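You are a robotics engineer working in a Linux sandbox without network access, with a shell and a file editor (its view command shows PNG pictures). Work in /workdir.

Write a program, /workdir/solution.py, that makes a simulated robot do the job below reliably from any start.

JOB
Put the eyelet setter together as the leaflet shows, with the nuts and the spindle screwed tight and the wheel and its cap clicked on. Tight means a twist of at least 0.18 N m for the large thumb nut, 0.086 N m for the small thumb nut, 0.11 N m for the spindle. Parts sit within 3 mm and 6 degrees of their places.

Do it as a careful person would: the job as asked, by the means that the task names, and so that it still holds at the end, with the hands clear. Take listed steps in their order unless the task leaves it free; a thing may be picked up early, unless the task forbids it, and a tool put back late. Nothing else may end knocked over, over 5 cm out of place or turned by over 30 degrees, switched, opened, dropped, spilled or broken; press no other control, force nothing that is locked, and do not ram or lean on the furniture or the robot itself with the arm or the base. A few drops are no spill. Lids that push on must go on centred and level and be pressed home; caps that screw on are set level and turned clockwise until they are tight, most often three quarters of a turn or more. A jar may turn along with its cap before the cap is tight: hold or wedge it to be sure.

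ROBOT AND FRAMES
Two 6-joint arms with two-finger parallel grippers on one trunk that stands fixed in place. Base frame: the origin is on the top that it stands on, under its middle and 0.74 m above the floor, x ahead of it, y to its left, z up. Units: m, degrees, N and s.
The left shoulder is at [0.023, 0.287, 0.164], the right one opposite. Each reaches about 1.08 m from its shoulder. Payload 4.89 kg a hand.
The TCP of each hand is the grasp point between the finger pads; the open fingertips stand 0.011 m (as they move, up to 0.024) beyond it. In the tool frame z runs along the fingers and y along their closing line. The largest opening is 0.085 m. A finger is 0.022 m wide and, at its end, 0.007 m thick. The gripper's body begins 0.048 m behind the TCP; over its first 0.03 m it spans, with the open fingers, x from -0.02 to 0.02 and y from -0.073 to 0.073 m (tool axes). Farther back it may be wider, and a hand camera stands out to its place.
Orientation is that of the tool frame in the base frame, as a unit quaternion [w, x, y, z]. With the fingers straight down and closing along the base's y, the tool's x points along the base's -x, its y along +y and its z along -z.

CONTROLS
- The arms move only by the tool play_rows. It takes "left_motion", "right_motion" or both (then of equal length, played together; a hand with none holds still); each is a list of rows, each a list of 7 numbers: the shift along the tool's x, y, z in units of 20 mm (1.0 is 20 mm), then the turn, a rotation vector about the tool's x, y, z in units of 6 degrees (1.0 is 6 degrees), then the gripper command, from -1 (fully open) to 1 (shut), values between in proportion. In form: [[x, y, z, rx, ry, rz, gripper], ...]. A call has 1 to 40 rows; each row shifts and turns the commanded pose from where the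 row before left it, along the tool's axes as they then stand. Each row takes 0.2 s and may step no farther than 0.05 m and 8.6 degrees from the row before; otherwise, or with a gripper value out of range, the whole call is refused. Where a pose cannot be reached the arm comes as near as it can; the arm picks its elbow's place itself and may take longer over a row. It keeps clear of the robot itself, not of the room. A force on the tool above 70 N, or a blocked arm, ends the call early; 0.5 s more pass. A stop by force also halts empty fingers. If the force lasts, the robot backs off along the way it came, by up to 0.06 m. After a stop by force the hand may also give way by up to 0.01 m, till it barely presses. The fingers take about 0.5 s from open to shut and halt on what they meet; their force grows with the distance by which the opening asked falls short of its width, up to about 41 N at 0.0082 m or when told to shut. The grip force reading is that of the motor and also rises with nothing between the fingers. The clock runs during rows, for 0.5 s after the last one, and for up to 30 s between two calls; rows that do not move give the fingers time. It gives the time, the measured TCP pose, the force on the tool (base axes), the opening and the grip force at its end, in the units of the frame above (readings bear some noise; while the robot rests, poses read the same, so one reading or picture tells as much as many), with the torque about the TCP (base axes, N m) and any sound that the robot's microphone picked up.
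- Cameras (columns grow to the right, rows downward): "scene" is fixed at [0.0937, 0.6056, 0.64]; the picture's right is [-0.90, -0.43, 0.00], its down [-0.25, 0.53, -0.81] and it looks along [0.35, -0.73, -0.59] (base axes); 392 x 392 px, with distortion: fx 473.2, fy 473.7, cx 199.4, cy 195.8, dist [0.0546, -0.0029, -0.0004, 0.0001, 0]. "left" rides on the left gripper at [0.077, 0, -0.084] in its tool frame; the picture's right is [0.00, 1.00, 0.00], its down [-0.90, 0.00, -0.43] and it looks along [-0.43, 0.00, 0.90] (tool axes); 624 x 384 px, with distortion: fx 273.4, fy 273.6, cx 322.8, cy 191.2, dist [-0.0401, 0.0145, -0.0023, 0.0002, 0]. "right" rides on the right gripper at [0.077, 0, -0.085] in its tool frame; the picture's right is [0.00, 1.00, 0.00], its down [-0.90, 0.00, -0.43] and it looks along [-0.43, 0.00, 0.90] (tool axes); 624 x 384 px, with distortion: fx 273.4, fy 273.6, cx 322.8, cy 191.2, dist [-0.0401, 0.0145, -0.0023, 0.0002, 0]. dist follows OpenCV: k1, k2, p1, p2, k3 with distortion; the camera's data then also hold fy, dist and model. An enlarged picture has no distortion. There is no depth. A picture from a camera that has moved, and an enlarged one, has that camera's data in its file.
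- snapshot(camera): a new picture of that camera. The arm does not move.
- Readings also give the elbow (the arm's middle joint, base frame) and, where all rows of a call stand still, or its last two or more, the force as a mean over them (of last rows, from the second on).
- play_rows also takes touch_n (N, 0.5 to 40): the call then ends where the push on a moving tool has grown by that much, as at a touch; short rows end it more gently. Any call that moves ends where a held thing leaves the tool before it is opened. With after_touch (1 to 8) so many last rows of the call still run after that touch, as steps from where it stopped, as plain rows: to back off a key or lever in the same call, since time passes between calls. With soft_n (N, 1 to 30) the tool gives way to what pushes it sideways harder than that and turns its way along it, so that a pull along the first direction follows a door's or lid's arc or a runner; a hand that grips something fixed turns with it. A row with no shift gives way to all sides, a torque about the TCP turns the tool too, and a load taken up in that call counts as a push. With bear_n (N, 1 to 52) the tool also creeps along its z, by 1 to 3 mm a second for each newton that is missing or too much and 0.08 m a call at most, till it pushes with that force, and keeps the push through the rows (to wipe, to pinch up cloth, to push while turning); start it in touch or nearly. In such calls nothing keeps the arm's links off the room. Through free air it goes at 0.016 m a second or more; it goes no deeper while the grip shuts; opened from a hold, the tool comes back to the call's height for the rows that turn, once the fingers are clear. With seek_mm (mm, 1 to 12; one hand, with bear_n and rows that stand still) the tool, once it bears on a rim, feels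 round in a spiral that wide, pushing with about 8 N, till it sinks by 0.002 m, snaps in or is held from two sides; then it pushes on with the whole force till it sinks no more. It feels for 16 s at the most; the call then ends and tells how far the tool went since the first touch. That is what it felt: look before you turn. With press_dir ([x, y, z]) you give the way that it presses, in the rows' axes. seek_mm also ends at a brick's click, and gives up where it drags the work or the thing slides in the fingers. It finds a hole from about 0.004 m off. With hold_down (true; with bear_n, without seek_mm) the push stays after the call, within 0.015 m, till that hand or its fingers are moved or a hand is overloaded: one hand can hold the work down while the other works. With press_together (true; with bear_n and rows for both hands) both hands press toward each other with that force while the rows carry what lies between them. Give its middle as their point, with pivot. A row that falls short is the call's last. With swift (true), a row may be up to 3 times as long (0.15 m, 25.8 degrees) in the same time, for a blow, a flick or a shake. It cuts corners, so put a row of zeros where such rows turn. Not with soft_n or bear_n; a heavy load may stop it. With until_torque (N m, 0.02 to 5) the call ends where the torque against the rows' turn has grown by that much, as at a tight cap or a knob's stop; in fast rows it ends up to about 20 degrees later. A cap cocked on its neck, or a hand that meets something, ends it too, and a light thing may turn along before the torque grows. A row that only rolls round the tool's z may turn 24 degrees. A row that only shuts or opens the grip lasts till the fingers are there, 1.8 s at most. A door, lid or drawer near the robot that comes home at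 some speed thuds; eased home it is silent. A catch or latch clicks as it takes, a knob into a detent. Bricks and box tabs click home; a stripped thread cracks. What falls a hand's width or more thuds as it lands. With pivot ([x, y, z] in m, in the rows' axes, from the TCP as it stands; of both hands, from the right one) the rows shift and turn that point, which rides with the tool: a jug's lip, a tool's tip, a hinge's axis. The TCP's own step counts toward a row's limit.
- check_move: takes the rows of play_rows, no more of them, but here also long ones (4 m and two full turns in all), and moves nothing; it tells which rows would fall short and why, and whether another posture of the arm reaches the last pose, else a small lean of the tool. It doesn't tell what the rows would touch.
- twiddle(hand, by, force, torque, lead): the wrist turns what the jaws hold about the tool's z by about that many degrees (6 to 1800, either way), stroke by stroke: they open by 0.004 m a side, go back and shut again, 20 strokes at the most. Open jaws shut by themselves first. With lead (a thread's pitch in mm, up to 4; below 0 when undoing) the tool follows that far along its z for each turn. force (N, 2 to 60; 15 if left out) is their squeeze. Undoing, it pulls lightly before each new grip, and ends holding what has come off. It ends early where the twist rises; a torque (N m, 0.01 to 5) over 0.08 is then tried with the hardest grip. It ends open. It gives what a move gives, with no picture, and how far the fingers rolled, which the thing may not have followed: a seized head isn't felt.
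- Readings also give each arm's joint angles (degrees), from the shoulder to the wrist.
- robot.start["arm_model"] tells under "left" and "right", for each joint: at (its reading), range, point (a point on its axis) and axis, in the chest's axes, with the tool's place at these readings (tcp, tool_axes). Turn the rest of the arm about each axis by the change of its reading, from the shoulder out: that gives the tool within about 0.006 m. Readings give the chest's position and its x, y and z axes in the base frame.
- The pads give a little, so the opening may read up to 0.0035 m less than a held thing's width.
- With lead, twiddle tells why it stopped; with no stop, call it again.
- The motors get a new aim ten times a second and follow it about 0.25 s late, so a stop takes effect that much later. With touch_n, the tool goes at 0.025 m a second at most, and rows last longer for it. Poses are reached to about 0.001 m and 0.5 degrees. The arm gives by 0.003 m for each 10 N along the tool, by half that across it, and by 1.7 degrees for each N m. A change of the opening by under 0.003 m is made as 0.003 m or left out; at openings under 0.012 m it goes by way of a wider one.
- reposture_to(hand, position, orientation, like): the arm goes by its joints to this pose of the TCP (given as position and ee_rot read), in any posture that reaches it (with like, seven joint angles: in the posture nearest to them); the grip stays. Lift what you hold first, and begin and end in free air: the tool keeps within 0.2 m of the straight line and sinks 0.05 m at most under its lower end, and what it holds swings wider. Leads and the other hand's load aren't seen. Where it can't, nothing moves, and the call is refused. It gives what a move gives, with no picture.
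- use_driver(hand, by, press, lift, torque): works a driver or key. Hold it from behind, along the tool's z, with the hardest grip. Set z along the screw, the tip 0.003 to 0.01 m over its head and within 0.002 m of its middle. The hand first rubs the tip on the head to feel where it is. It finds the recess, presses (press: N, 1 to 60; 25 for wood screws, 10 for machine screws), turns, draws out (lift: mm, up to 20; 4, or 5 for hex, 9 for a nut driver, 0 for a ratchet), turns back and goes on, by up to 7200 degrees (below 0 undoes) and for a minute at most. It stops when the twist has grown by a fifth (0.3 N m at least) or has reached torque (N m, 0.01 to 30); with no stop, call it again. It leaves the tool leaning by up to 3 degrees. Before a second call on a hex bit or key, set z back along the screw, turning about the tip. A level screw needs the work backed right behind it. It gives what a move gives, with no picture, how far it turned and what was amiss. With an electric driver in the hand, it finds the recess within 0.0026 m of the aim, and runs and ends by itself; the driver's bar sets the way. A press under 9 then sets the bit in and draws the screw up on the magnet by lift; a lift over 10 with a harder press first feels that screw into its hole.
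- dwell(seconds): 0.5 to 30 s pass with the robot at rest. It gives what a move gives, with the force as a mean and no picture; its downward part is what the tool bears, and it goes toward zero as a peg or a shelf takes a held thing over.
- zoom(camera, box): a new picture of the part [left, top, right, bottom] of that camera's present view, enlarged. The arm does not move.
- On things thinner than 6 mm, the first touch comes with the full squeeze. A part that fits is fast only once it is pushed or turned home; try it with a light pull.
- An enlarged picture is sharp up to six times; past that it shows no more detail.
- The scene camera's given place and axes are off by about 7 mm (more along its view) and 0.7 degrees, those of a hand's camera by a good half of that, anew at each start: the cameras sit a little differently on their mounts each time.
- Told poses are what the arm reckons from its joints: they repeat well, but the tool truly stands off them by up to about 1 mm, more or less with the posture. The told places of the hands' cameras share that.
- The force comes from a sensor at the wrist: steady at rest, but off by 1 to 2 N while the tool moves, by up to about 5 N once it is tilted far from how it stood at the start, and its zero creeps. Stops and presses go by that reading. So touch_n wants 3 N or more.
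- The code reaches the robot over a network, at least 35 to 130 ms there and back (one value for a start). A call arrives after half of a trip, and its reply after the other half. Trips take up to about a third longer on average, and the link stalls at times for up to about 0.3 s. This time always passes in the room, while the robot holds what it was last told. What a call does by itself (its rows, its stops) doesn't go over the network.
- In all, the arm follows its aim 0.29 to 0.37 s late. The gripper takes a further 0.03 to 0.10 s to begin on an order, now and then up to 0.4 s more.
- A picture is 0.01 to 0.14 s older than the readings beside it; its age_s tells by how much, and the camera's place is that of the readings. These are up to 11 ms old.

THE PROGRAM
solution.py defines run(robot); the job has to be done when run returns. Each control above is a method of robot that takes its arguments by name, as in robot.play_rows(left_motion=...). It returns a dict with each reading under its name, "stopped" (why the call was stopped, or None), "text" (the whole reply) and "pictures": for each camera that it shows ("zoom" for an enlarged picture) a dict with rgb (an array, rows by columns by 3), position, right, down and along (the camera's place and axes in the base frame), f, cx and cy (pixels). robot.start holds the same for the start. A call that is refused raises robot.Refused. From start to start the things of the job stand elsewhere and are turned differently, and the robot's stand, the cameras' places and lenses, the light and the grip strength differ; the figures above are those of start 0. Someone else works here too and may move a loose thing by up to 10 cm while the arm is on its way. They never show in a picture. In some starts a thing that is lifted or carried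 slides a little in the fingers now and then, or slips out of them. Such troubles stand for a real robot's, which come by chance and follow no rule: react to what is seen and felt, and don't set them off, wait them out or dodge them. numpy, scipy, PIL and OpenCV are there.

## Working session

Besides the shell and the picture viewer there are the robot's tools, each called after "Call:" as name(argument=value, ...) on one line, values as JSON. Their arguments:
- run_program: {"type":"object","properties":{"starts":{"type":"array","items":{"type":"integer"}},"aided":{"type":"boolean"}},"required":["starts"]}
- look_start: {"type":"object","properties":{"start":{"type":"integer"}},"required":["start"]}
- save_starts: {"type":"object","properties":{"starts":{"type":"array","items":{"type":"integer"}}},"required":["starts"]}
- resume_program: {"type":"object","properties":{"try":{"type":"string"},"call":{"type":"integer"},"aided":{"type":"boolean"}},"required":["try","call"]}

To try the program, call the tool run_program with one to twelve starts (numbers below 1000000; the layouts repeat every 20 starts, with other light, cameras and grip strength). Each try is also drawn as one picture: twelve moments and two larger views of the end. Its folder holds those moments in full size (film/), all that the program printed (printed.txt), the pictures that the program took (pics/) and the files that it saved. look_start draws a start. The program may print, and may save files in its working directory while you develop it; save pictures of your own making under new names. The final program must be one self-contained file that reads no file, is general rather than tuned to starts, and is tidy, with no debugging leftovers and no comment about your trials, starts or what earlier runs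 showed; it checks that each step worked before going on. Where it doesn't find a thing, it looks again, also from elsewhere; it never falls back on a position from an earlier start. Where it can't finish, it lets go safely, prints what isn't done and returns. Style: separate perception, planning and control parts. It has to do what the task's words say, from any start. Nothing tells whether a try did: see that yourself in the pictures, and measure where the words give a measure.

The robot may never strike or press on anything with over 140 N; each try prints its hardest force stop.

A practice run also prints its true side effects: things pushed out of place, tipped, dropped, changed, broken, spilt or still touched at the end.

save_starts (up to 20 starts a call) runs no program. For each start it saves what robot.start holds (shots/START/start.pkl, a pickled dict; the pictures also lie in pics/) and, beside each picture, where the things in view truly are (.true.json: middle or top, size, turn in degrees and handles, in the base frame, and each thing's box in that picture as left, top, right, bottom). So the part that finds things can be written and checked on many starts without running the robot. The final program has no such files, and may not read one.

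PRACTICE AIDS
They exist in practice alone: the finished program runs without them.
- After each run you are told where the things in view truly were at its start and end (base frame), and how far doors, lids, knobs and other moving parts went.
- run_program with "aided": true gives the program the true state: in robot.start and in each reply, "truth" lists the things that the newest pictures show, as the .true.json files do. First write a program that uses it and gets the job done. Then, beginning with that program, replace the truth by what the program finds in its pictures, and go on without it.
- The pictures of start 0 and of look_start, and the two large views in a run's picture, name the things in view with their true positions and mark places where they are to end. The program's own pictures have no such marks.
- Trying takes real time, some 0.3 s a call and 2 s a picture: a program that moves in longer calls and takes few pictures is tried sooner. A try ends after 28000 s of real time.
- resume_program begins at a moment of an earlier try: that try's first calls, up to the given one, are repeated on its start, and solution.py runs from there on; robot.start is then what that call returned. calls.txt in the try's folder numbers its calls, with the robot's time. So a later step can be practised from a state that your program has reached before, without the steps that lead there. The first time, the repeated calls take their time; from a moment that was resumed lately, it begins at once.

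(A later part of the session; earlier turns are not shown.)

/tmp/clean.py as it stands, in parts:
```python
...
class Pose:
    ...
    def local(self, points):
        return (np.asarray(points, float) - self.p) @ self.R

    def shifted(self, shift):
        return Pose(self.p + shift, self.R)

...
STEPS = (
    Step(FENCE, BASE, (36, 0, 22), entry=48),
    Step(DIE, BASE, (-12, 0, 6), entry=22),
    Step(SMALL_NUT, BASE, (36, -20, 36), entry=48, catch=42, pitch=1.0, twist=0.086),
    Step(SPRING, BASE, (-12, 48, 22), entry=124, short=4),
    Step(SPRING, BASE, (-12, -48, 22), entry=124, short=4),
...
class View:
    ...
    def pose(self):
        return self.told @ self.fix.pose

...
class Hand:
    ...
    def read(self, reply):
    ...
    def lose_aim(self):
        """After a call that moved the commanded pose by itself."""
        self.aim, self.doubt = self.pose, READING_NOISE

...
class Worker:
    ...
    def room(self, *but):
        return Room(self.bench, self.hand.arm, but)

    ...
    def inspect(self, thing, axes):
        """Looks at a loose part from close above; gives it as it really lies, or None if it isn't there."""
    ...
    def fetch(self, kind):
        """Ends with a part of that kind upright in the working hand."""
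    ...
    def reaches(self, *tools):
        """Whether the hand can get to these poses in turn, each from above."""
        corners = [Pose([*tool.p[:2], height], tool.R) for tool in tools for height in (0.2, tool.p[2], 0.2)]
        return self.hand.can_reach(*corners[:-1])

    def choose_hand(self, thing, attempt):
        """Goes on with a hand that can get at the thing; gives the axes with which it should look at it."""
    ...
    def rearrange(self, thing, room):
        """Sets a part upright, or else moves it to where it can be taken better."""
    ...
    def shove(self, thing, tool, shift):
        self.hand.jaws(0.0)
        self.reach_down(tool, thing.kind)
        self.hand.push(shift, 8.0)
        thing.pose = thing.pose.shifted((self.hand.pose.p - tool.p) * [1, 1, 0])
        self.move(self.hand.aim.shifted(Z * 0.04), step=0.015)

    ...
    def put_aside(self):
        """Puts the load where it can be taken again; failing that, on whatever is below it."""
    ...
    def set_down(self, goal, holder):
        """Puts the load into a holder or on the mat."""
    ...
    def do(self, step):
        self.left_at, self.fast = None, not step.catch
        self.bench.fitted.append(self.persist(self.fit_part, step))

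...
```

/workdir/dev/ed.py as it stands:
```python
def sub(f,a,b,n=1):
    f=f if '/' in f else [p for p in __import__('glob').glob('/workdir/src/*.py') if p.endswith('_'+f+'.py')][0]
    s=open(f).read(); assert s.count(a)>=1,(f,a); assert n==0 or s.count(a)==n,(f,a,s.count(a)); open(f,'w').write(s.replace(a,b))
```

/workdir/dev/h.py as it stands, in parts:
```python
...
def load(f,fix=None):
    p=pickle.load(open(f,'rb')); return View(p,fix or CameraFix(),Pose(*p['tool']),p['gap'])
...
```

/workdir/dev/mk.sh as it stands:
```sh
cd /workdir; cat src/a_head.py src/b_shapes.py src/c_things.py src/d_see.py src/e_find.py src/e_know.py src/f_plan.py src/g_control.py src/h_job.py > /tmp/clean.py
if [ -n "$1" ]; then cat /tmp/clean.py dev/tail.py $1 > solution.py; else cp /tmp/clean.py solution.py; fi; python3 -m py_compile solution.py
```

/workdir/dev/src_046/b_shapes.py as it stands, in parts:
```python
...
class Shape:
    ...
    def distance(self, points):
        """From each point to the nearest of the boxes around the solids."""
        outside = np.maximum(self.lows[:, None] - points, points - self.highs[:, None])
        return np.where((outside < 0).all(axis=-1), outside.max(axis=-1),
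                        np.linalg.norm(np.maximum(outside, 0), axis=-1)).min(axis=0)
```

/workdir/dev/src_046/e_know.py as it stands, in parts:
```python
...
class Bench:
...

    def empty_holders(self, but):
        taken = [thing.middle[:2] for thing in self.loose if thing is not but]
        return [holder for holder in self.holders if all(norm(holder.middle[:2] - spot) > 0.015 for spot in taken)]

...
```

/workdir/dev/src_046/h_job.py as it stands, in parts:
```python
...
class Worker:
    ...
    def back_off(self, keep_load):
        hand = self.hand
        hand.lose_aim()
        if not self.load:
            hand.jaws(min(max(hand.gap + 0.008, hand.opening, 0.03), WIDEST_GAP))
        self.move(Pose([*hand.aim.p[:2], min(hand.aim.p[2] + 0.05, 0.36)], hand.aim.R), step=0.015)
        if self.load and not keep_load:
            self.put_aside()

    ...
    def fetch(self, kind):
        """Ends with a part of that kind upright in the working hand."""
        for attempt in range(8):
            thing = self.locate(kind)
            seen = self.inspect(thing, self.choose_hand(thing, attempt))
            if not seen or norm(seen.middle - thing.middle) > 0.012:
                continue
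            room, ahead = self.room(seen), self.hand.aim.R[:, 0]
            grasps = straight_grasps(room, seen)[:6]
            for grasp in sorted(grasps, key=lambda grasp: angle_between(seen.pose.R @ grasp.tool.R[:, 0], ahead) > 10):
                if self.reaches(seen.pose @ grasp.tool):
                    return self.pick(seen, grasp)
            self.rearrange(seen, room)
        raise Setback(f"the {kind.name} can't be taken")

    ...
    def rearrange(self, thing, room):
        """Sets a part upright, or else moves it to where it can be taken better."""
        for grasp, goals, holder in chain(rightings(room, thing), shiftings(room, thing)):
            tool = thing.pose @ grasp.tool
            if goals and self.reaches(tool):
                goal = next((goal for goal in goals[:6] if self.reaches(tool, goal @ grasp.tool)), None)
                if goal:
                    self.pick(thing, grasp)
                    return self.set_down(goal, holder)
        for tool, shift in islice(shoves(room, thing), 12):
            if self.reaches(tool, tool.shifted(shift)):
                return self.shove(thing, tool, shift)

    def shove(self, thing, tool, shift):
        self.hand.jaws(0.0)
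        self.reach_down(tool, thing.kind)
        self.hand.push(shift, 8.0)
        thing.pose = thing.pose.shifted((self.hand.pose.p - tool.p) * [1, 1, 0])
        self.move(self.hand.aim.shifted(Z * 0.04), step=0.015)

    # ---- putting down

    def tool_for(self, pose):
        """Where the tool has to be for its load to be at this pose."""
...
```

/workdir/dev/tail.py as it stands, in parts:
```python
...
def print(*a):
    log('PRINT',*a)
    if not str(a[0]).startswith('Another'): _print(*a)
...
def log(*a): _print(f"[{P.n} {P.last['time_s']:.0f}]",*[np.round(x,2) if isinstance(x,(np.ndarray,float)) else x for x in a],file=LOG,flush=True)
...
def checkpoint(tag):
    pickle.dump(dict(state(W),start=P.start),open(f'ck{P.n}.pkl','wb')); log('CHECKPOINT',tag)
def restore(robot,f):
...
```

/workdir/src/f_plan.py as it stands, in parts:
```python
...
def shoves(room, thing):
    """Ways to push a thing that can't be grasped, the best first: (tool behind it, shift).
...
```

```bash
cd /workdir && python3 - <<'E'
exec(open('/workdir/dev/ed.py').read())
sub('job','''            self.rearrange(seen, room)
        raise''','''            if not self.rearrange(seen, room):
                self.make_room(seen)
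        raise''')
sub('job','''        """Sets a part upright, or else moves it to where it can be taken better."""''','''        """Sets a part upright, or else moves it to where it can be taken better; False if there is no way to."""''')
sub('job','''                    return self.set_down(goal, holder)
        for tool, shift in islice(shoves(room, thing), 12):
            if self.reaches(tool, tool.shifted(shift)):
                return self.shove(thing, tool, shift)
''','''                    self.set_down(goal, holder)
                    return True
        for tool, shift in islice(shoves(room, thing), 12):
            if self.reaches(tool, tool.shifted(shift)):
                self.shove(thing, tool, shift)
                return True
        return False

    def make_room(self, thing):
        """Moves one of the loose parts that hem a thing in."""
        for other in self.bench.neighbours(thing):
            seen = self.inspect(other, self.choose_hand(other, 0))
            if seen and self.rearrange(seen, self.room(seen)):
                return
''')
sub('job','''        if not self.load:
            self.fetch(step.kind)
        bench, load''','''        if self.load and self.load.kind is not step.kind:
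            self.put_aside()
        if not self.load:
            self.fetch(step.kind)
        bench, load''')
sub('know','''    def empty_holders(self, but):''','''    def neighbours(self, thing):
        """The loose parts within a few fingers' widths of a thing, the nearest first."""
        gaps = {other: thing.kind.shape.distance(thing.pose.local(other.skin)).min() for other in self.loose}
        return sorted((other for other in gaps if other is not thing and gaps[other] < 0.045), key=gaps.get)

    def empty_holders(self, but):''')
import pickle, numpy as np
ck=pickle.load(open('runs/046_start74/ck612.pkl','rb')); v=pickle.load(open('runs/046_start74/v0651.pkl','rb'))['state']
print([ (t[0],np.round(t[1],3)) for t in v['bench']['loose']], v['step'], v['n'])
v['bench']['loose'].append(('buffer',np.array([.4478,.0202,.0092]),np.eye(3),.7))
pickle.dump(dict(v,start=ck['start']),open('runs/046_start74/ck651.pkl','wb'))
E
grep -n "class Thing" -A12 src/b_shapes.py src/c_things.py | head -30; sh dev/res.sh 046_start74 651 7 9
```

```text
[('top punch', array([ 0.462, -0.004,  0.009])), ('yoke', array([ 0.413, -0.126,  0.009])), ('large thumb nut', array([ 0.265, -0.075,  0.009])), ('large thumb nut', array([ 0.219, -0.046,  0.009])), ('spindle', array([ 0.45 , -0.234,  0.022])), ('hand wheel', array([0.461, 0.338, 0.009])), ('hub cap', array([ 0.316, -0.205,  0.009]))] 7 651
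src/c_things.py:162:class Thing:
src/c_things.py-163-    kind: Kind
src/c_things.py-164-    pose: Pose
src/c_things.py-165-    score: float = 0.0
src/c_things.py-166-
src/c_things.py-167-    @property
src/c_things.py-168-    def middle(self):
src/c_things.py-169-        return self.pose.at(self.kind.shape.middle)
src/c_things.py-170-
src/c_things.py-171-    @property
src/c_things.py-172-    def top(self):
src/c_things.py-173-        return float(self.pose.at(self.kind.shape.vertices)[:, 2].max())
src/c_things.py-174-
```

```bash
cd /workdir && sed -n 158,162p src/c_things.py
```

```text
                                      Block((-38, -38, -103), (62, 38, -190))])


@dataclass(eq=False)
class Thing:
```

Call:
resume_program(try="046_start74", call=651)

```text
start 74: the program ran to its end; ended at 954 s after 77 calls; force stops 0; side effects: none; picture: runs/047_start74/film.png
truly, at the start (base frame, m): lower die middle [0.48, 0.195, 0.037], turned -90.0 degrees; cloth fence middle [0.268, 0.083, 0.016], turned -24.0 degrees; return spring middle [0.351, 0.204, 0.029], turned 118.0 degrees; buffer middle [0.501, -0.03, 0.015], turned -166.0 degrees; return spring middle [0.478, -0.246, 0.029], turned 155.0 degrees; buffer middle [0.266, -0.005, 0.015], turned 126.0 degrees; ram plate middle [0.285, 0.315, 0.016], turned -91.0 degrees; top punch middle [0.463, -0.004, 0.028], turned 115.0 degrees; yoke middle [0.414, -0.126, 0.016], turned 107.0 degrees; large thumb nut middle [0.219, -0.046, 0.016], turned 60.0 degrees; large thumb nut middle [0.265, -0.075, 0.016], turned 90.0 degrees; small thumb nut middle [0.395, 0.376, 0.016], turned 143.0 degrees; spindle middle [0.423, -0.231, 0.022], turned -7.0 degrees; hand wheel middle [0.462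, 0.339, 0.02], turned 66.0 degrees; hub cap middle [0.316, -0.205, 0.015], turned -78.0 degrees; leaflet middle [0.634, 0.06, 0.142], turned -90.0 degrees
truly, at the end (base frame, m): lower die middle [0.368, 0.059, 0.031], turned 32.0 degrees; cloth fence middle [0.416, 0.06, 0.038], turned -90.0 degrees; return spring middle [0.368, 0.109, 0.051], turned 103.0 degrees; buffer middle [0.368, 0.012, 0.091], turned -33.0 degrees; return spring middle [0.368, 0.013, 0.051], turned -26.0 degrees; buffer middle [0.368, 0.108, 0.091], turned 139.0 degrees; ram plate middle [0.368, 0.061, 0.078], turned -90.0 degrees; top punch middle [0.368, 0.061, 0.078], turned 99.0 degrees; yoke middle [0.414, -0.126, 0.016], turned 107.0 degrees; large thumb nut middle [0.265, -0.075, 0.016], turned 90.0 degrees; small thumb nut middle [0.416, 0.04, 0.052], turned -156.0 degrees; spindle middle [0.424, -0.22, 0.022], turned 83.0 degrees; hand wheel middle [0.462, 0.339, 0.02], turned 66.0 degrees; hub cap middle [0.316, -0.205, 0.015], turned -78.0 degrees; setter base middle [0.38, 0.06, 0.071], turned -90.0 degrees; blue project board middle [0.47, 0.06, 0.019], turned -90.0 degrees
```

```bash
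cd /workdir && cut -c1-190 runs/047_start74/log.txt | head -50
python3 - <<'E'
import pickle, numpy as np, glob
fs=sorted(glob.glob('runs/046_start76/v04*.pkl')); print(fs)
E
```

```text
[651 848] CHECKPOINT 7 buffer
[655 850]  close buffer 0.72 [448.1  20.4   9.2] t0.0 y-0 moved [ 0.25  0.19 -0.01]
[659 860]  close top punch 0.66 [462.7  -4.3   8.9] t0.1 y0 moved [ 0.37 -0.6  -0.01]
[665 869]   feel False l [ 83.5 -64.   51.3] aim[-0.1 -0.2  0.2] roll34 F[0.3 0.8 0.6] T[-0.13  0.03  0.01] gap39.9/0.0
[667 870]  jaws 0.71 off [-0.14 -0.44  0.01]
[668 872]  picked l [ 83.1 -63.8  97.1] aim[ 0.2 -0.4  0.3] roll34 F[ 0.5 -0.1 -0.6] T[-0.02  0.06  0.  ] gap19.5/47.8 lean 0.11
[668 872]  set_down [479.4 -75.6  10.9] t0.1 y-40 holder
[671 874]  inhand 0.8
[674 882]   feel False l [ 100.2 -135.2   53.6] aim[ 0.4  0.2 -2.1] roll-2 F[-0.3  0.9  4.7] T[-0.01  0.15 -0.01] gap19.5/47.5
[680 890]  close buffer 0.79 [448.2  20.5   9.2] t0.0 y-0 moved [ 0.16  0.12 -0.  ]
[685 896]   feel False l [ 69.8 -39.6  26.2] aim[-0.8  0.2  0.4] roll-148 F[0.5 0.4 0.2] T[-0.07  0.06  0.01] gap31.4/0.0
[687 898]  jaws 0.64 off [ 0.48 -0.31  0.01]
[688 899]  picked l [ 69.1 -39.6  46. ] aim[-0.1  0.2  0.5] roll-148 F[ 0.5  0.5 -0.4] T[-0.07  0.07 -0.02] gap20.1/2.9 lean 0.11
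[691 903]  setter 0.7 moved [0.58 0.04] 0.07
[693 904]  inhand 0.68
[695 913]   feel False l [-12.2 -47.7 102.5] aim[-0.4  0.2 -2.1] roll-7 F[0.2 1.2 5.1] T[-0.11  0.16  0.01] gap21.5/8.6
[701 918]  setter 0.62 moved [-0.3 -0.2] -0.03
[701 918]  examine (array([-0. , -0.3, -0. ]), 0.75)
[701 918] CHECKPOINT 8 top punch
[707 928]  close top punch 0.72 [479.1 -75.9  10.9] t0.1 y-39 moved [-0.89 -0.72 -0.01]
[712 934]   feel False r [  99.8 -134.9   53.9] aim[-0.5 -0.7 -0. ] roll-4 F[ 0.  -0.2  0.4] T[ 0.04 -0.01 -0.01] gap39.9/0.1
[714 936]  jaws 0.49 off [ 0.28 -0.06  0.01]
[715 938]  picked r [  99.6 -135.   100.2] aim[-0.3 -0.5 -0.3] roll-4 F[-0.4 -0.1 -0.8] T[ 0.02 -0.06 -0.01] gap19.5/47.6 lean 0.26
[718 941]  setter 0.64 moved [-0.28  0.63] -0.28
[720 942]  inhand 0.57
[722 950]   feel True r [-11.4   0.6 102. ] aim[-0.1 -0.3  0. ] roll1 F[-0.3 -0.5  1.2] T[ 0.05 -0.03 -0.01] gap19.5/48.0
[728 954]  setter 0.59 moved [-0.08 -0.16] 0.06
[728 954]  examine (array([-0.1,  1.2, -0. ]), 0.69)
[728 954] CHECKPOINT end
['runs/046_start76/v0406.pkl', 'runs/046_start76/v0410.pkl']
```

```bash
cd /workdir && python3 - <<'E'
import pickle, numpy as np
ck=pickle.load(open('runs/046_start76/ck307.pkl','rb')); v=pickle.load(open('runs/046_start76/v0410.pkl','rb'))['state']
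print([ (t[0],np.round(t[1],3)) for t in v['bench']['loose']], v['step'], v['n'])
v['bench']['loose'].append(('return spring',np.array([.4384,.1505,.009]),np.eye(3),.7)); v['load']=None; v['n']=413
pickle.dump(dict(v,start=ck['start']),open('runs/046_start76/ck413.pkl','wb'))
E
cat > /tmp/r.py <<EE
def run(robot):
    w=restore(robot,'/workdir/runs/046_start76/ck413.pkl'); w.hand.lose_aim(); w.hand.opening=w.hand.gap
    try:
        for step in STEPS[3:6]: w.do(step)
        checkpoint('end')
    except Exception: log(traceback.format_exc()[-600:]); print('failed')
EE
sh dev/mk.sh /tmp/r.py
```

```text
[('ram plate', array([0.327, 0.073, 0.009])), ('buffer', array([ 0.336, -0.201,  0.009])), ('buffer', array([ 0.381, -0.223,  0.009])), ('top punch', array([ 0.505, -0.344,  0.009])), ('yoke', array([ 0.324, -0.382,  0.009])), ('large thumb nut', array([ 0.151, -0.204, -0.   ])), ('large thumb nut', array([ 0.288, -0.193,  0.009])), ('spindle', array([ 0.482, -0.409,  0.022])), ('hand wheel', array([0.312, 0.193, 0.009])), ('hub cap', array([ 0.43 , -0.333,  0.009])), ('return spring', array([ 0.524, -0.15 ,  0.019]))] 3 410
```

Call:
resume_program(try="046_start76", call=413)

```text
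start 76: the program ran to its end; ended at 707 s after 151 calls; force stops 0; side effects: none; picture: runs/048_start76/film.png
truly, at the start (base frame, m): lower die middle [0.48, 0.045, 0.037], turned -90.0 degrees; cloth fence middle [0.273, -0.055, 0.016], turned 74.0 degrees; return spring middle [0.462, -0.013, 0.029], turned -125.0 degrees; buffer middle [0.382, -0.223, 0.015], turned 161.0 degrees; return spring middle [0.472, -0.188, 0.029], turned -117.0 degrees; buffer middle [0.337, -0.201, 0.015], turned -93.0 degrees; ram plate middle [0.328, 0.074, 0.016], turned -67.0 degrees; top punch middle [0.506, -0.344, 0.028], turned -115.0 degrees; yoke middle [0.325, -0.382, 0.016], turned 137.0 degrees; large thumb nut middle [0.153, -0.204, 0.007], turned -88.0 degrees; large thumb nut middle [0.287, -0.194, 0.016], turned -91.0 degrees; small thumb nut middle [0.247, 0.189, 0.016], turned 2.0 degrees; spindle middle [0.468, -0.387, 0.022], turned -63.0 degrees; hand wheel middle [0.313, 0.194, 0.02], turned 13.0 degrees; hub cap middle [0.431, -0.333, 0.015], turned 34.0 degrees; leaflet middle [0.634, -0.09, 0.142], turned -90.0 degrees
truly, at the end (base frame, m): lower die middle [0.368, -0.089, 0.031], turned 162.0 degrees; cloth fence middle [0.416, -0.089, 0.038], turned -89.0 degrees; return spring middle [0.368, -0.041, 0.051], turned 13.0 degrees; buffer middle [0.382, -0.223, 0.015], turned 161.0 degrees; return spring middle [0.368, -0.137, 0.051], turned 114.0 degrees; buffer middle [0.337, -0.201, 0.015], turned -93.0 degrees; ram plate middle [0.368, -0.09, 0.078], turned -90.0 degrees; top punch middle [0.506, -0.344, 0.028], turned -115.0 degrees; yoke middle [0.325, -0.382, 0.016], turned 137.0 degrees; large thumb nut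 middle [0.153, -0.204, 0.007], turned -88.0 degrees; large thumb nut middle [0.287, -0.194, 0.016], turned -91.0 degrees; small thumb nut middle [0.416, -0.109, 0.052], turned -74.0 degrees; spindle middle [0.458, -0.392, 0.022], turned -152.0 degrees; hand wheel middle [0.313, 0.194, 0.02], turned 13.0 degrees; hub cap middle [0.431, -0.333, 0.015], turned 34.0 degrees; setter base middle [0.38, -0.09, 0.071], turned -90.0 degrees
```

```bash
cd /workdir && cut -c1-170 runs/048_start76/log.txt | head -70
```

```text
[413 529] CHECKPOINT 3 return spring
[414 529]    cannot reach
[415 529]    cannot reach
[416 529]    cannot reach
[417 529]    cannot reach
[418 529]    cannot reach
[419 529]    cannot reach
[425 541]  close return spring 0.76 [439.  150.9   9. ] t0.0 y-0 moved [ 0.55  0.43 -0.01]
[430 546]   feel False l [ 60.5 240.3  53.2] aim[-0.  -0.5  0.7] roll4 F[ 0.4 -0.2  0.1] T[0.03 0.07 0.02] gap41.2/0.0
[432 547]  jaws 0.76 off [ 0.17 -0.09  0.01]
[433 548] SETBACK the return spring slipped from the fingers
[433 548] PRINT Another attempt, since the return spring slipped from the fingers.
[447 559] search: missing [] holders 3 new [('spring', 0.65, 0)]
[447 559]  around ('[438.4 152.1   9.5] t0.1 y2', 0.65)
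[451 563]  close return spring 0.77 [439.4 151.4   9.5] t0.2 y1 moved [ 0.99 -0.7  -0.01]
[456 568]   feel False l [ 60.9 240.1  54.8] aim[-0.   0.3 -0.4] roll4 F[ 0.6 -0.6  0.5] T[0.07 0.1  0.02] gap40.9/0.1
[458 570]  jaws 0.79 off [0.37 0.47 0.01]
[459 571]  picked l [ 60.5 239.9  74.5] aim[ 0.3  0.4 -0.1] roll5 F[ 0.7 -0.7 -1.1] T[0.09 0.12 0.01] gap20.4/50.6 lean 0.11
[462 574]  setter 0.7 moved [-0.    0.09] 0.05
[464 576]  inhand 0.56
[467 588]   feel False l [-11.8  48.   78.8] aim[-0.3 -0.  -0.3] roll-3 F[ 0.8 -0.4 -0.7] T[0.06 0.14 0.01] gap20.4/51.4
[473 592]  setter 0.6 moved [-0.16  0.58] -0.02
[473 592]  examine (array([ 0.3, -0.1, -0. ]), 0.56)
[473 592] CHECKPOINT 4 return spring
[479 601]  close return spring 0.56 [ 525.5 -148.4   19.2] t89.9 y156 moved [ 0.42  0.51 -0.  ]
[481 601]    cannot reach
[483 601]    cannot reach
[485 601]    cannot reach
[486 601]    cannot reach
[491 609]   feel False r [123.2 -43.8  27.1] aim[-0.2 -0.4  0.7] roll-68 F[-0.4 -2.  -0.1] T[ 0.25 -0.03  0.17] gap41.2/0.1
[493 610]  jaws 0.88 off [-0.67  0.03  0.01]
[494 612]  picked r [123.1 -44.2  46.9] aim[-0.1 -0.1  0.7] roll-68 F[-0.4 -1.7 -1.5] T[ 0.17 -0.08  0.11] gap20.4/50.6 lean 31.63
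[494 612]  set_down [438.4 150.5   9. ] t0.0 y-76 mat
[497 618]  inhand 0.64
[498 623]   feel True r [ 56.8 255.2  28.4] aim[-0.5 -0.2  0. ] roll45 F[-0.8 -2.5  0.7] T[ 0.16 -0.05  0.21] gap20.4/50.4
[501 625]    cannot reach
[502 625]    cannot reach
[503 625]    cannot reach
[504 625]    cannot reach
[505 625]    cannot reach
[506 625]    cannot reach
[507 625]    cannot reach
[508 625]    cannot reach
[509 625]    cannot reach
[515 637]  close return spring 0.76 [439.5 150.8   9. ] t0.0 y-76 moved [ 1.12  0.24 -0.01]
[520 643]   feel False l [ 60.9 239.5  53.6] aim[ 0.4 -0.6  0.3] roll2 F[ 0.3 -0.1 -0.8] T[0.   0.06 0.03] gap41.2/0.0
[522 644]  jaws 0.8 off [0.32 0.01 0.01]
[523 645]  picked l [ 61.1 239.5  73.7] aim[ 0.2 -0.5  0.1] roll2 F[-0.2  0.  -1.3] T[-0.01 -0.01  0.01] gap20.7/50.2 lean 0.16
[526 649]  setter 0.65 moved [-0.24 -0.68] 0.02
[528 651]  inhand 0.55
[531 663]   feel False l [-12.8 -47.9  77.4] aim[0.2 0.4 0.4] roll4 F[ 0.3 -0.3 -0.8] T[0.02 0.05 0.02] gap20.7/51.3
[537 667]  setter 0.59 moved [-0.13  0.17] -0.02
[537 667]  examine (array([-0.5, -0.2, -0. ]), 0.6)
[537 667] CHECKPOINT 5 ram plate
[541 670]  close ram plate 0.86 [327.6  74.8   9. ] t0.1 y113 moved [ 0.87  1.76 -0.  ]
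[546 676]   feel False l [-50.8 163.7  26.5] aim[ 0.2  0.5 -0.3] roll-32 F[ 0.2 -0.2 -0.1] T[0.01 0.05 0.02] gap52.1/0.0
[548 677]  jaws 0.74 off [-0.48  0.2  -0.04]
[549 678]  picked l [-51.2 164.1  46.5] aim[ 0.3  0.1 -0.2] roll-32 F[ 1.1 -0.5 -2.4] T[0.06 0.17 0.  ] gap31.9/50.8 lean 0.26
[552 681]  setter 0.62 moved [ 0.5  -0.02] -0.13
[554 682]  inhand 0.6
[558 703]   feel True l [-12.3  -0.8  88.2] aim[0.3 0.4 0. ] roll-44 F[ 0.  -0.6  0.2] T[0.06 0.04 0.02] gap31.9/51.0
[564 707]  setter 0.64 moved [-0.22  0.16] 0.1
[564 707]  examine (array([ 0.1, -0.2,  0. ]), 0.84)
[564 707] CHECKPOINT end
```

```bash
cd /workdir; sh dev/mk.sh && mkdir -p dev/src_048 && cp src/*.py dev/src_048/ && wc -l solution.py && awk 'length>120' solution.py | wc -l; python3 -m pyflakes solution.py 2>&1 | head; cat src/a_head.py; cat src/b_shapes.py
```

```text
2234 solution.py
0
python3.13: No module named pyflakes
"""Puts the eyelet setter together with two arms and their hand cameras.

Parts of this file: geometry, the models of the things, perception, planning, control, the job.
Lengths are in metres unless they are marked as millimetres; angles are in degrees.
"""
from collections import Counter
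from contextlib import suppress
from dataclasses import dataclass, field
from functools import cache, cached_property, lru_cache
from itertools import chain, cycle, islice, product

import cv2
import numpy as np
from numpy.lib.stride_tricks import sliding_window_view
from scipy import ndimage
from scipy.linalg import block_diag
from scipy.optimize import Bounds, LinearConstraint, milp
from scipy.spatial.transform import Rotation


# ======================================================================================
# Geometry
# ======================================================================================

MM = 0.001
X, Y, Z = np.eye(3)


def unit(v):
    v = np.asarray(v, float)
    return v / np.maximum(np.linalg.norm(v, axis=-1, keepdims=True), 1e-12)


def norm(v):
    return float(np.linalg.norm(v))


def turn(axis, degrees):
    return Rotation.from_rotvec(unit(axis) * np.radians(degrees)).as_matrix()


def turn_between(a, b):
    """The smallest rotation that takes direction a to direction b."""
    a, b = unit(a), unit(b)
    axis = np.cross(a, b)
    if norm(axis) < 1e-9:
        axis = np.cross(a, X if abs(a[0]) < 0.9 else Y)
    return turn(axis, angle_between(a, b))


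def angle_between(a, b):
    return float(np.degrees(np.arccos(np.clip(unit(a) @ unit(b), -1, 1))))


def heading(v):
    return float(np.degrees(np.arctan2(v[1], v[0])))


def wrap(degrees, period=360):
    return (degrees + period / 2) % period - period / 2


def circle(radius, count):
    """Level shifts of this length, evenly all round."""
    return [turn(Z, 360 * i / count) @ X * radius for i in range(count)]


class Pose:
    """A rigid frame: rotation R and origin p."""

    def __init__(self, p=(0, 0, 0), R=None):
        self.p = np.array(p, float)
        self.R = np.eye(3) if R is None else np.array(R, float)

    def __matmul__(self, other):
        R = self.R @ other.R
        return Pose(self.at(other.p), R @ (1.5 * np.eye(3) - 0.5 * R.T @ R))     # keeps rounding errors from growing

    def inverse(self):
        return Pose(-self.R.T @ self.p, self.R.T)

    def at(self, points):
        return np.asarray(points, float) @ self.R.T + self.p

    def local(self, points):
        return (np.asarray(points, float) - self.p) @ self.R

    def shifted(self, shift):
        return Pose(self.p + shift, self.R)

    def turned(self, rotation, about=None):
        about = self.p if about is None else about
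        return Pose(about + rotation @ (self.p - about), rotation @ self.R)

    def nudged(self, twist):
        """Shifted by twist[:3] and turned about its origin by twist[3:] (radians)."""
        return Pose(self.p + twist[:3], Rotation.from_rotvec(twist[3:]).as_matrix() @ self.R)

    @property
    def axis(self):
        return self.R[:, 2]

    @property
    def tilt(self):
        return angle_between(self.axis, Z)

    @property
    def yaw(self):
        return heading(self.R[:, 0])


# ======================================================================================
# Shapes (given in millimetres)
# ======================================================================================

def ring(radius, z, count, centre=(0, 0)):
    """Points of a level circle and its tangents there."""
    a = (np.arange(count) + 0.5) * 2 * np.pi / count
    points = np.c_[centre[0] + radius * np.cos(a), centre[1] + radius * np.sin(a), np.full(count, z)]
    return points, np.c_[-np.sin(a), np.cos(a), np.zeros(count)]


def line(a, b, spacing):
    """Points of a straight edge, short of its ends, and its direction there."""
    count = int(np.clip(norm(b - a) / spacing, 1, 48))
    t = ((np.arange(count) + 0.5) / count)[:, None]
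    return a + t * (b - a), np.tile(unit(b - a), (count, 1))


class Turned:
    """A round solid. Its profile lists (radius, height) from the foot to the top."""

    def __init__(self, *profile, centre=(0, 0)):
        self.profile = np.array(profile, float) * MM
        self.centre = np.array(centre, float) * MM
        widest = self.profile[:, 0].max()
        self.low = np.r_[self.centre - widest, self.profile[0, 1]]
        self.high = np.r_[self.centre + widest, self.profile[-1, 1]]
        self.creases = [ring(r, z, int(np.clip(r / (0.3 * MM), 12, 64)), self.centre) for r, z in self.profile]
        self.hulls = [np.vstack([ring(r0, z0, 20, self.centre)[0], ring(r1, z1, 20, self.centre)[0]])
                      for (r0, z0), (r1, z1) in zip(self.profile, self.profile[1:]) if z1 > z0]

    def contains(self, points, margin=0.0):
        r, z = self.profile.T
        radius = np.interp(points[..., 2], z + 1e-8 * np.arange(len(z)), r)
        across = np.hypot(points[..., 0] - self.centre[0], points[..., 1] - self.centre[1])
        return (across < radius + margin) & (points[..., 2] > z[0] - margin) & (points[..., 2] < z[-1] + margin)

    def flanks(self, eye):
        """The lines along which the round sides turn away from the eye."""
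        lines = []
        toward = eye[:2] - self.centre
        for (r0, z0), (r1, z1) in zip(self.profile, self.profile[1:]):
            if z1 - z0 < 2.5 * MM:
                continue
            grazing = (r0 + (r1 - r0) * (eye[2] - z0) / (z1 - z0)) / max(norm(toward), 1e-9)
            if abs(grazing) >= 1:
                continue
            for side in (1, -1):
                a = np.arctan2(toward[1], toward[0]) + side * np.arccos(grazing)
                out = np.array([np.cos(a), np.sin(a)])
                lines.append(line(np.r_[self.centre + r0 * out, z0], np.r_[self.centre + r1 * out, z1], 1.6 * MM))
        return lines


class Block:
    """A box between two corners."""

    def __init__(self, corner, opposite):
        self.low, self.high = np.minimum(corner, opposite) * MM, np.maximum(corner, opposite) * MM
        self.hulls = [np.array([np.where([i & 1, i & 2, i & 4], self.high, self.low) for i in range(8)])]

    @cached_property
    def creases(self):
        corners = self.hulls[0]
        return [line(corners[i], corners[i | bit], 2.2 * MM) for i in range(8) for bit in (1, 2, 4) if not i & bit]

    def contains(self, points, margin=0.0):
        return ((points > self.low - margin) & (points < self.high + margin)).all(axis=-1)

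    def flanks(self, eye):
        return []


def slab(length, width, height):
    return Block((-length / 2, -width / 2, 0), (length / 2, width / 2, height))


def bore(diameter, foot, top, centre=(0, 0)):
    return Turned((diameter / 2, foot), (diameter / 2, top), centre=centre)


class Shape:
    """Solids with bores through them."""

    def __init__(self, solids, bores=()):
        self.solids, self.bores = list(solids), list(bores)
        self.hulls = [hull for solid in self.solids for hull in solid.hulls]
        self.vertices = np.vstack(self.hulls)
        self.lows, self.highs = np.array([s.low for s in self.solids]), np.array([s.high for s in self.solids])
        self.low, self.high = self.lows.min(axis=0), self.highs.max(axis=0)
        self.middle = (self.low + self.high) / 2
        self.radius = float(np.linalg.norm(self.vertices - self.middle, axis=1).max())

    @cached_property
    def skin(self):
        """Points all over the surface."""
        points = [p for solid in self.solids for p, _ in solid.creases]
        for solid in self.solids:
            step = max(3 * MM, norm(solid.high - solid.low) / 45)
            axes = [np.linspace(a, b, int((b - a) / step) + 2) for a, b in zip(solid.low, solid.high)]
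            grid = np.stack(np.meshgrid(*axes), axis=-1).reshape(-1, 3)
            points.append(grid[solid.contains(grid, 0.1 * MM) & ~solid.contains(grid, -step)])
        return np.vstack(points)

    def contains(self, points, margin=0.0):
        inside = np.any([solid.contains(points, margin) for solid in self.solids], axis=0)
        for hole in self.bores:
            inside &= ~hole.contains(points, -margin)
        return inside

    def edges(self, eye):
        """Points and tangents of all creases and of the outline as seen from the eye, hidden ones too."""
        found = [edge for part in self.solids + self.bores for edge in part.creases]
        found += [edge for solid in self.solids for edge in solid.flanks(eye)]
        return np.vstack([p for p, _ in found]), np.vstack([t for _, t in found])

    def hides(self, points, eye, margin=-0.12 * MM):
        """Which of the points lie behind this shape, grown by the margin, as seen from the eye."""
        rays = eye - points
        hidden = np.zeros(len(points), bool)
        spans = (np.array([self.lows - margin, self.highs + margin])[:, :, None] - points) / (rays + 1e-12)
        enters = np.maximum(spans.min(axis=0).max(axis=-1), 0)
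        leaves = np.minimum(spans.max(axis=0).min(axis=-1), 1)
        for solid, enter, leave in zip(self.solids, enters, leaves):
            crossing = (leave > enter) & ~hidden
            if crossing.any():
                along = enter[crossing, None] + (leave - enter)[crossing, None] * np.linspace(0.1, 0.99, 20) ** 2
                samples = points[crossing, None] + along[..., None] * rays[crossing, None]
                inside = solid.contains(samples, margin)
                for hole in self.bores:
                    inside &= ~hole.contains(samples, -margin)
                hidden[crossing] = inside.any(axis=1)
        return hidden

    def distance(self, points):
        """From each point to the nearest of the boxes around the solids."""
        outside = np.maximum(self.lows[:, None] - points, points - self.highs[:, None])
        return np.where((outside < 0).all(axis=-1), outside.max(axis=-1),
                        np.linalg.norm(np.maximum(outside, 0), axis=-1)).min(axis=0)
```

```bash
cd /workdir && cat src/c_things.py
```

```text
# ======================================================================================
# The things of the job
# ======================================================================================

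@dataclass(frozen=True)
class Hold:
    """A stretch of a thing, along its z, that the jaws can close on."""
    width: float
    low: float
    high: float


@dataclass(frozen=True, eq=False)
class Kind:
    """A sort of thing. Its frame stands in the middle of its foot, with z up as it is when fitted."""
    name: str
    shape: Shape
    colour: str = None
    holds: tuple = ()               # the best first
    tips: float = 0.0               # z of the fingertips in a straight grasp
    round: bool = True
    reversible: bool = False        # fits as well upside down
    shank: float = 0.0              # so much of it goes into a holder
    soft: bool = False
    crisp: float = 1.0              # how well its edges show in a picture

    @property
    def width(self):
        return self.holds[0].width


def part(name, colour, solids, bores, holds, tips, shank=0, **traits):
    holds = tuple(Hold(*np.multiply(hold, MM)) for hold in holds)
    return Kind(name, Shape(solids, bores), colour, holds, tips * MM, shank=shank * MM, **traits)


def thumb_nut(radius, collar):
    return Turned((collar, 0), (collar, 4), (radius, 4), (radius, 13), (radius - 1, 14))


def bar_holes(outer, inner):
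    return [bore(outer, 0, 14, (48, 0)), bore(outer, 0, 14, (-48, 0)), bore(inner, 0, 14)]


FENCE = part("cloth fence", "red", [slab(71.7, 17.7, 14)], [bore(7, 0, 14, (20, 0)), bore(6.2, 0, 14, (-24, 0))],
             holds=[(18, 0, 14)], tips=3, round=False, reversible=True)
DIE = part("lower die", "brass",
           [Turned((4.8, 0), (6, 1.2), (6, 16), (11, 16), (11, 27.4), (10.4, 28), (3.5, 28), (3.5, 30.2), (2, 32))], [],
           holds=[(22, 16, 28), (12, 0, 16)], tips=18.5, shank=16)
SMALL_NUT = part("small thumb nut", "black", [thumb_nut(11, 7)], [bore(6.7, 0, 14)], holds=[(22, 4, 13)], tips=3)
SPRING = part("return spring", "steel", [Turned((10.3, 0), (10.3, 39))], [bore(14.6, 0, 39)],
              holds=[(20.6, 0, 40)], tips=30, reversible=True, crisp=0.75)
RAM = part("ram plate", "steel", [slab(127.5, 31.5, 14)], bar_holes(13.6, 13.1),
           holds=[(32, 0, 14)], tips=3, round=False, reversible=True)
BUFFER = part("buffer", "orange", [Turned((10, 0), (11, 1), (11, 11), (10, 12))], [bore(13, 0, 12)],
              holds=[(22, 1, 11)], tips=2.5, reversible=True, soft=True)
PUNCH = part("top punch", "black", [Turned((5, 0), (6, 1), (6, 26), (10, 26), (10, 36.4), (9.4, 37))], [],
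             holds=[(20, 26, 37), (12, 0, 26)], tips=28, shank=26)
YOKE = part("yoke", "green", [slab(127.6, 33.5, 14)], bar_holes(9.2, 13.3),
            holds=[(34, 0, 14)], tips=3, round=False, reversible=True)
LARGE_NUT = part("large thumb nut", "brass", [thumb_nut(14, 9)], [bore(8.6, 0, 14)], holds=[(28, 4, 13)], tips=3)
SPINDLE = part("spindle", "steel",
               [Turned((4.6, 0), (5.6, 1.2), (5.6, 22), (13, 22), (13, 42), (5, 42), (5, 55), (4, 56))], [],
               holds=[(26, 22, 42), (11.5, 0, 22), (10, 42, 56)], tips=31, shank=22, crisp=0.8)
WHEEL = part("hand wheel", "black",
             [Turned((29, 0), (29, 12), (27, 14), (9.5, 14), (9.5, 16), (3.5, 16), (3.5, 20.2), (2.7, 21))], [],
             holds=[(58, 0, 12)], tips=3)
CAP = part("hub cap", "red", [Turned((9.5, 0), (9.5, 8.5), (7, 12))], [], holds=[(19, 0, 8.5)], tips=1.5)

COLUMN = (5.9, 22), (5.9, 96.2), (5, 97.1), (3.9, 97.1), (3.9, 123), (3, 123.9)
POSTS = (Turned(*COLUMN, centre=(-12, 48)), Turned(*COLUMN, centre=(-12, -48)),
         Turned((2.5, 22), (2.5, 37.9), (1.7, 38.7), centre=(36, 24)),
         Turned((2.85, 22), (2.85, 47), (2, 47.8), centre=(36, -20)))
BASE = Kind("base", Shape([slab(109.35, 149.15, 22), *POSTS], [bore(13, 0, 22, (-12, 0))]), "green", round=False)
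PLATE = Kind("the base's plate", Shape(BASE.shape.solids[:1]))
TRIM = Kind("its posts, hole and label", Shape([*POSTS, *BASE.shape.bores, Block((-55, -50, 2), (-54, 50, 20))]))
HOLDER = Kind("holder", Shape([Turned((16, 0), (16, 28))], [bore(13.3, 0, 28)]), "wood")
MAT_TOP = 9 * MM
MAT = Kind("mat", Shape([slab(520, 700, MAT_TOP / MM)]), round=False)
LEAFLET = Kind("leaflet", Shape([Block((0, -212, -4), (328, 212, 0))]), round=False)
MAST = Kind("mast", Shape([Turned((46, 0), (46, 30), (26, 30), (26, 900), centre=(-10, 0)),
                           Block((-80, -28, 0), (76, 28, 125))]))
ARM_FOOT = Kind("arm's foot", Shape([Turned((80, 0), (80, 230))]))
WAITING_ARM = Kind("waiting arm", Shape([Turned((130, 0), (130, 600))]))


@dataclass(frozen=True)
class Step:
    """One part of the leaflet. Places are in millimetres in the base's frame."""
    kind: Kind
    host: Kind                      # what it goes on or into
    place: tuple                    # of its foot when it is fitted
    entry: float                    # height of its foot where it first meets the host
    catch: float = 0.0              # height of its foot where its thread or its snap begins
    pitch: float = 0.0
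    twist: float = 0.0              # N m that count as tight
    short: float = 0.0              # it has to be let go so far above its place

    @property
    def seat(self):
        return Pose(np.array(self.place) * MM, turn(Z, 0 if self.kind.round else -90))

    @property
    def way(self):
        """How far it goes down from where it first meets the host."""
        return (self.entry - self.place[2]) * MM

    @property
    def last_stretch(self):
        """How much of that way it doesn't go by being lowered."""
        return (self.catch - self.place[2] if self.catch else self.short) * MM


STEPS = (
    Step(FENCE, BASE, (36, 0, 22), entry=48),
    Step(DIE, BASE, (-12, 0, 6), entry=22),
    Step(SMALL_NUT, BASE, (36, -20, 36), entry=48, catch=42, pitch=1.0, twist=0.086),
    Step(SPRING, BASE, (-12, 48, 22), entry=124, short=4),
    Step(SPRING, BASE, (-12, -48, 22), entry=124, short=4),
    Step(RAM, BASE, (-12, 0, 62), entry=124),
    Step(BUFFER, BASE, (-12, 48, 76), entry=124),
    Step(BUFFER, BASE, (-12, -48, 76), entry=124),
    Step(PUNCH, RAM, (-12, 0, 50), entry=76),
    Step(YOKE, BASE, (-12, 0, 97), entry=124),
    Step(LARGE_NUT, BASE, (-12, 48, 111), entry=124, catch=118.5, pitch=1.25, twist=0.18),
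    Step(LARGE_NUT, BASE, (-12, -48, 111), entry=124, catch=118.5, pitch=1.25, twist=0.18),
    Step(SPINDLE, YOKE, (-12, 0, 89), entry=111, catch=100, pitch=1.75, twist=0.11),
    Step(WHEEL, SPINDLE, (-12, 0, 131), entry=145, catch=132.5),
    Step(CAP, WHEEL, (-12, 0, 147), entry=152, catch=148),
)

WIDEST_GAP = 0.085


def tip_reach(gap):
    """How far the fingertips stand beyond the TCP."""
    gaps, reaches = [0, 20, 30, 40, 50, 60, 70, 85], [24.1, 24, 23.5, 22.5, 21, 18.9, 16.3, 10.7]
    return float(np.interp(gap / MM, gaps, reaches)) * MM


def finger_boxes(gap):
    """The fingers and their links in the tool frame."""
    half, tip = gap / 2 / MM, tip_reach(gap) / MM
    boxes = []
    for side in (1, -1):
        boxes += [Block((-11, side * half, tip), (11, side * (half + 7.5), tip - 38)),
                  Block((-11, side * half, tip - 6), (11, side * (half + 15), tip - 38)),
                  Block((-14, side * half, tip - 32), (14, side * (half + 29), tip - 57)),
                  Block((-19, side * half, -32), (19, side * max(half + 29, 55), -48))]
    return boxes + [Block((-20, -75, -48), (20, 75, -103))]


@lru_cache(maxsize=64)
def gripper_shape(gap):
    return Shape(finger_boxes(gap) + [Block((-56, -15, -84), (-28, 15, -123)), Block((62, -15, -80), (101, 15, -122)),
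                                      Block((-38, -38, -103), (62, 38, -190))])


@dataclass(eq=False)
class Thing:
    kind: Kind
    pose: Pose
    score: float = 0.0

    @property
    def middle(self):
        return self.pose.at(self.kind.shape.middle)

    @property
    def top(self):
        return float(self.pose.at(self.kind.shape.vertices)[:, 2].max())

    @property
    def skin(self):
        return self.pose.at(self.kind.shape.skin)

    def overlaps(self, other):
        """Whether the two could not both be where they are."""
        if norm(self.middle - other.middle) > self.kind.shape.radius + other.kind.shape.radius:
            return False
        return any(a.kind.shape.contains(a.pose.local(b.skin), -0.5 * MM).mean() > 0.08
                   or norm(a.middle - b.middle) < 6 * MM for a, b in ((self, other), (other, self)))

    def hides(self, points, eye, margin):
        return self.kind.shape.hides(self.pose.local(points), self.pose.local(eye), margin)
```

```bash
cd /workdir && python3 - <<'E'
import ast,re,collections
src=open('solution.py').read(); t=ast.parse(src)
names=collections.Counter(re.findall(r'[A-Za-z_]\w*',src))
defs=set()
for n in ast.walk(t):
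    if isinstance(n,(ast.FunctionDef,ast.ClassDef)): defs.add(n.name)
    elif isinstance(n,ast.Name) and isinstance(n.ctx,ast.Store): defs.add(n.id)
    elif isinstance(n,ast.Attribute) and isinstance(n.ctx,ast.Store): defs.add(n.attr)
    elif isinstance(n,ast.alias): defs.add(n.asname or n.name)
    elif isinstance(n,ast.arg): defs.add(n.arg)
print('once only:',[d for d in defs if names[d]==1])
E
grep -n -i -E "open\(|pickle|truth|start [0-9]|trial|debug|TODO|runs/" solution.py; md5sum solution.py
```

```text
once only: ['__matmul__']
5b53b12ced62e3fd83ab70f78401151f  solution.py
```

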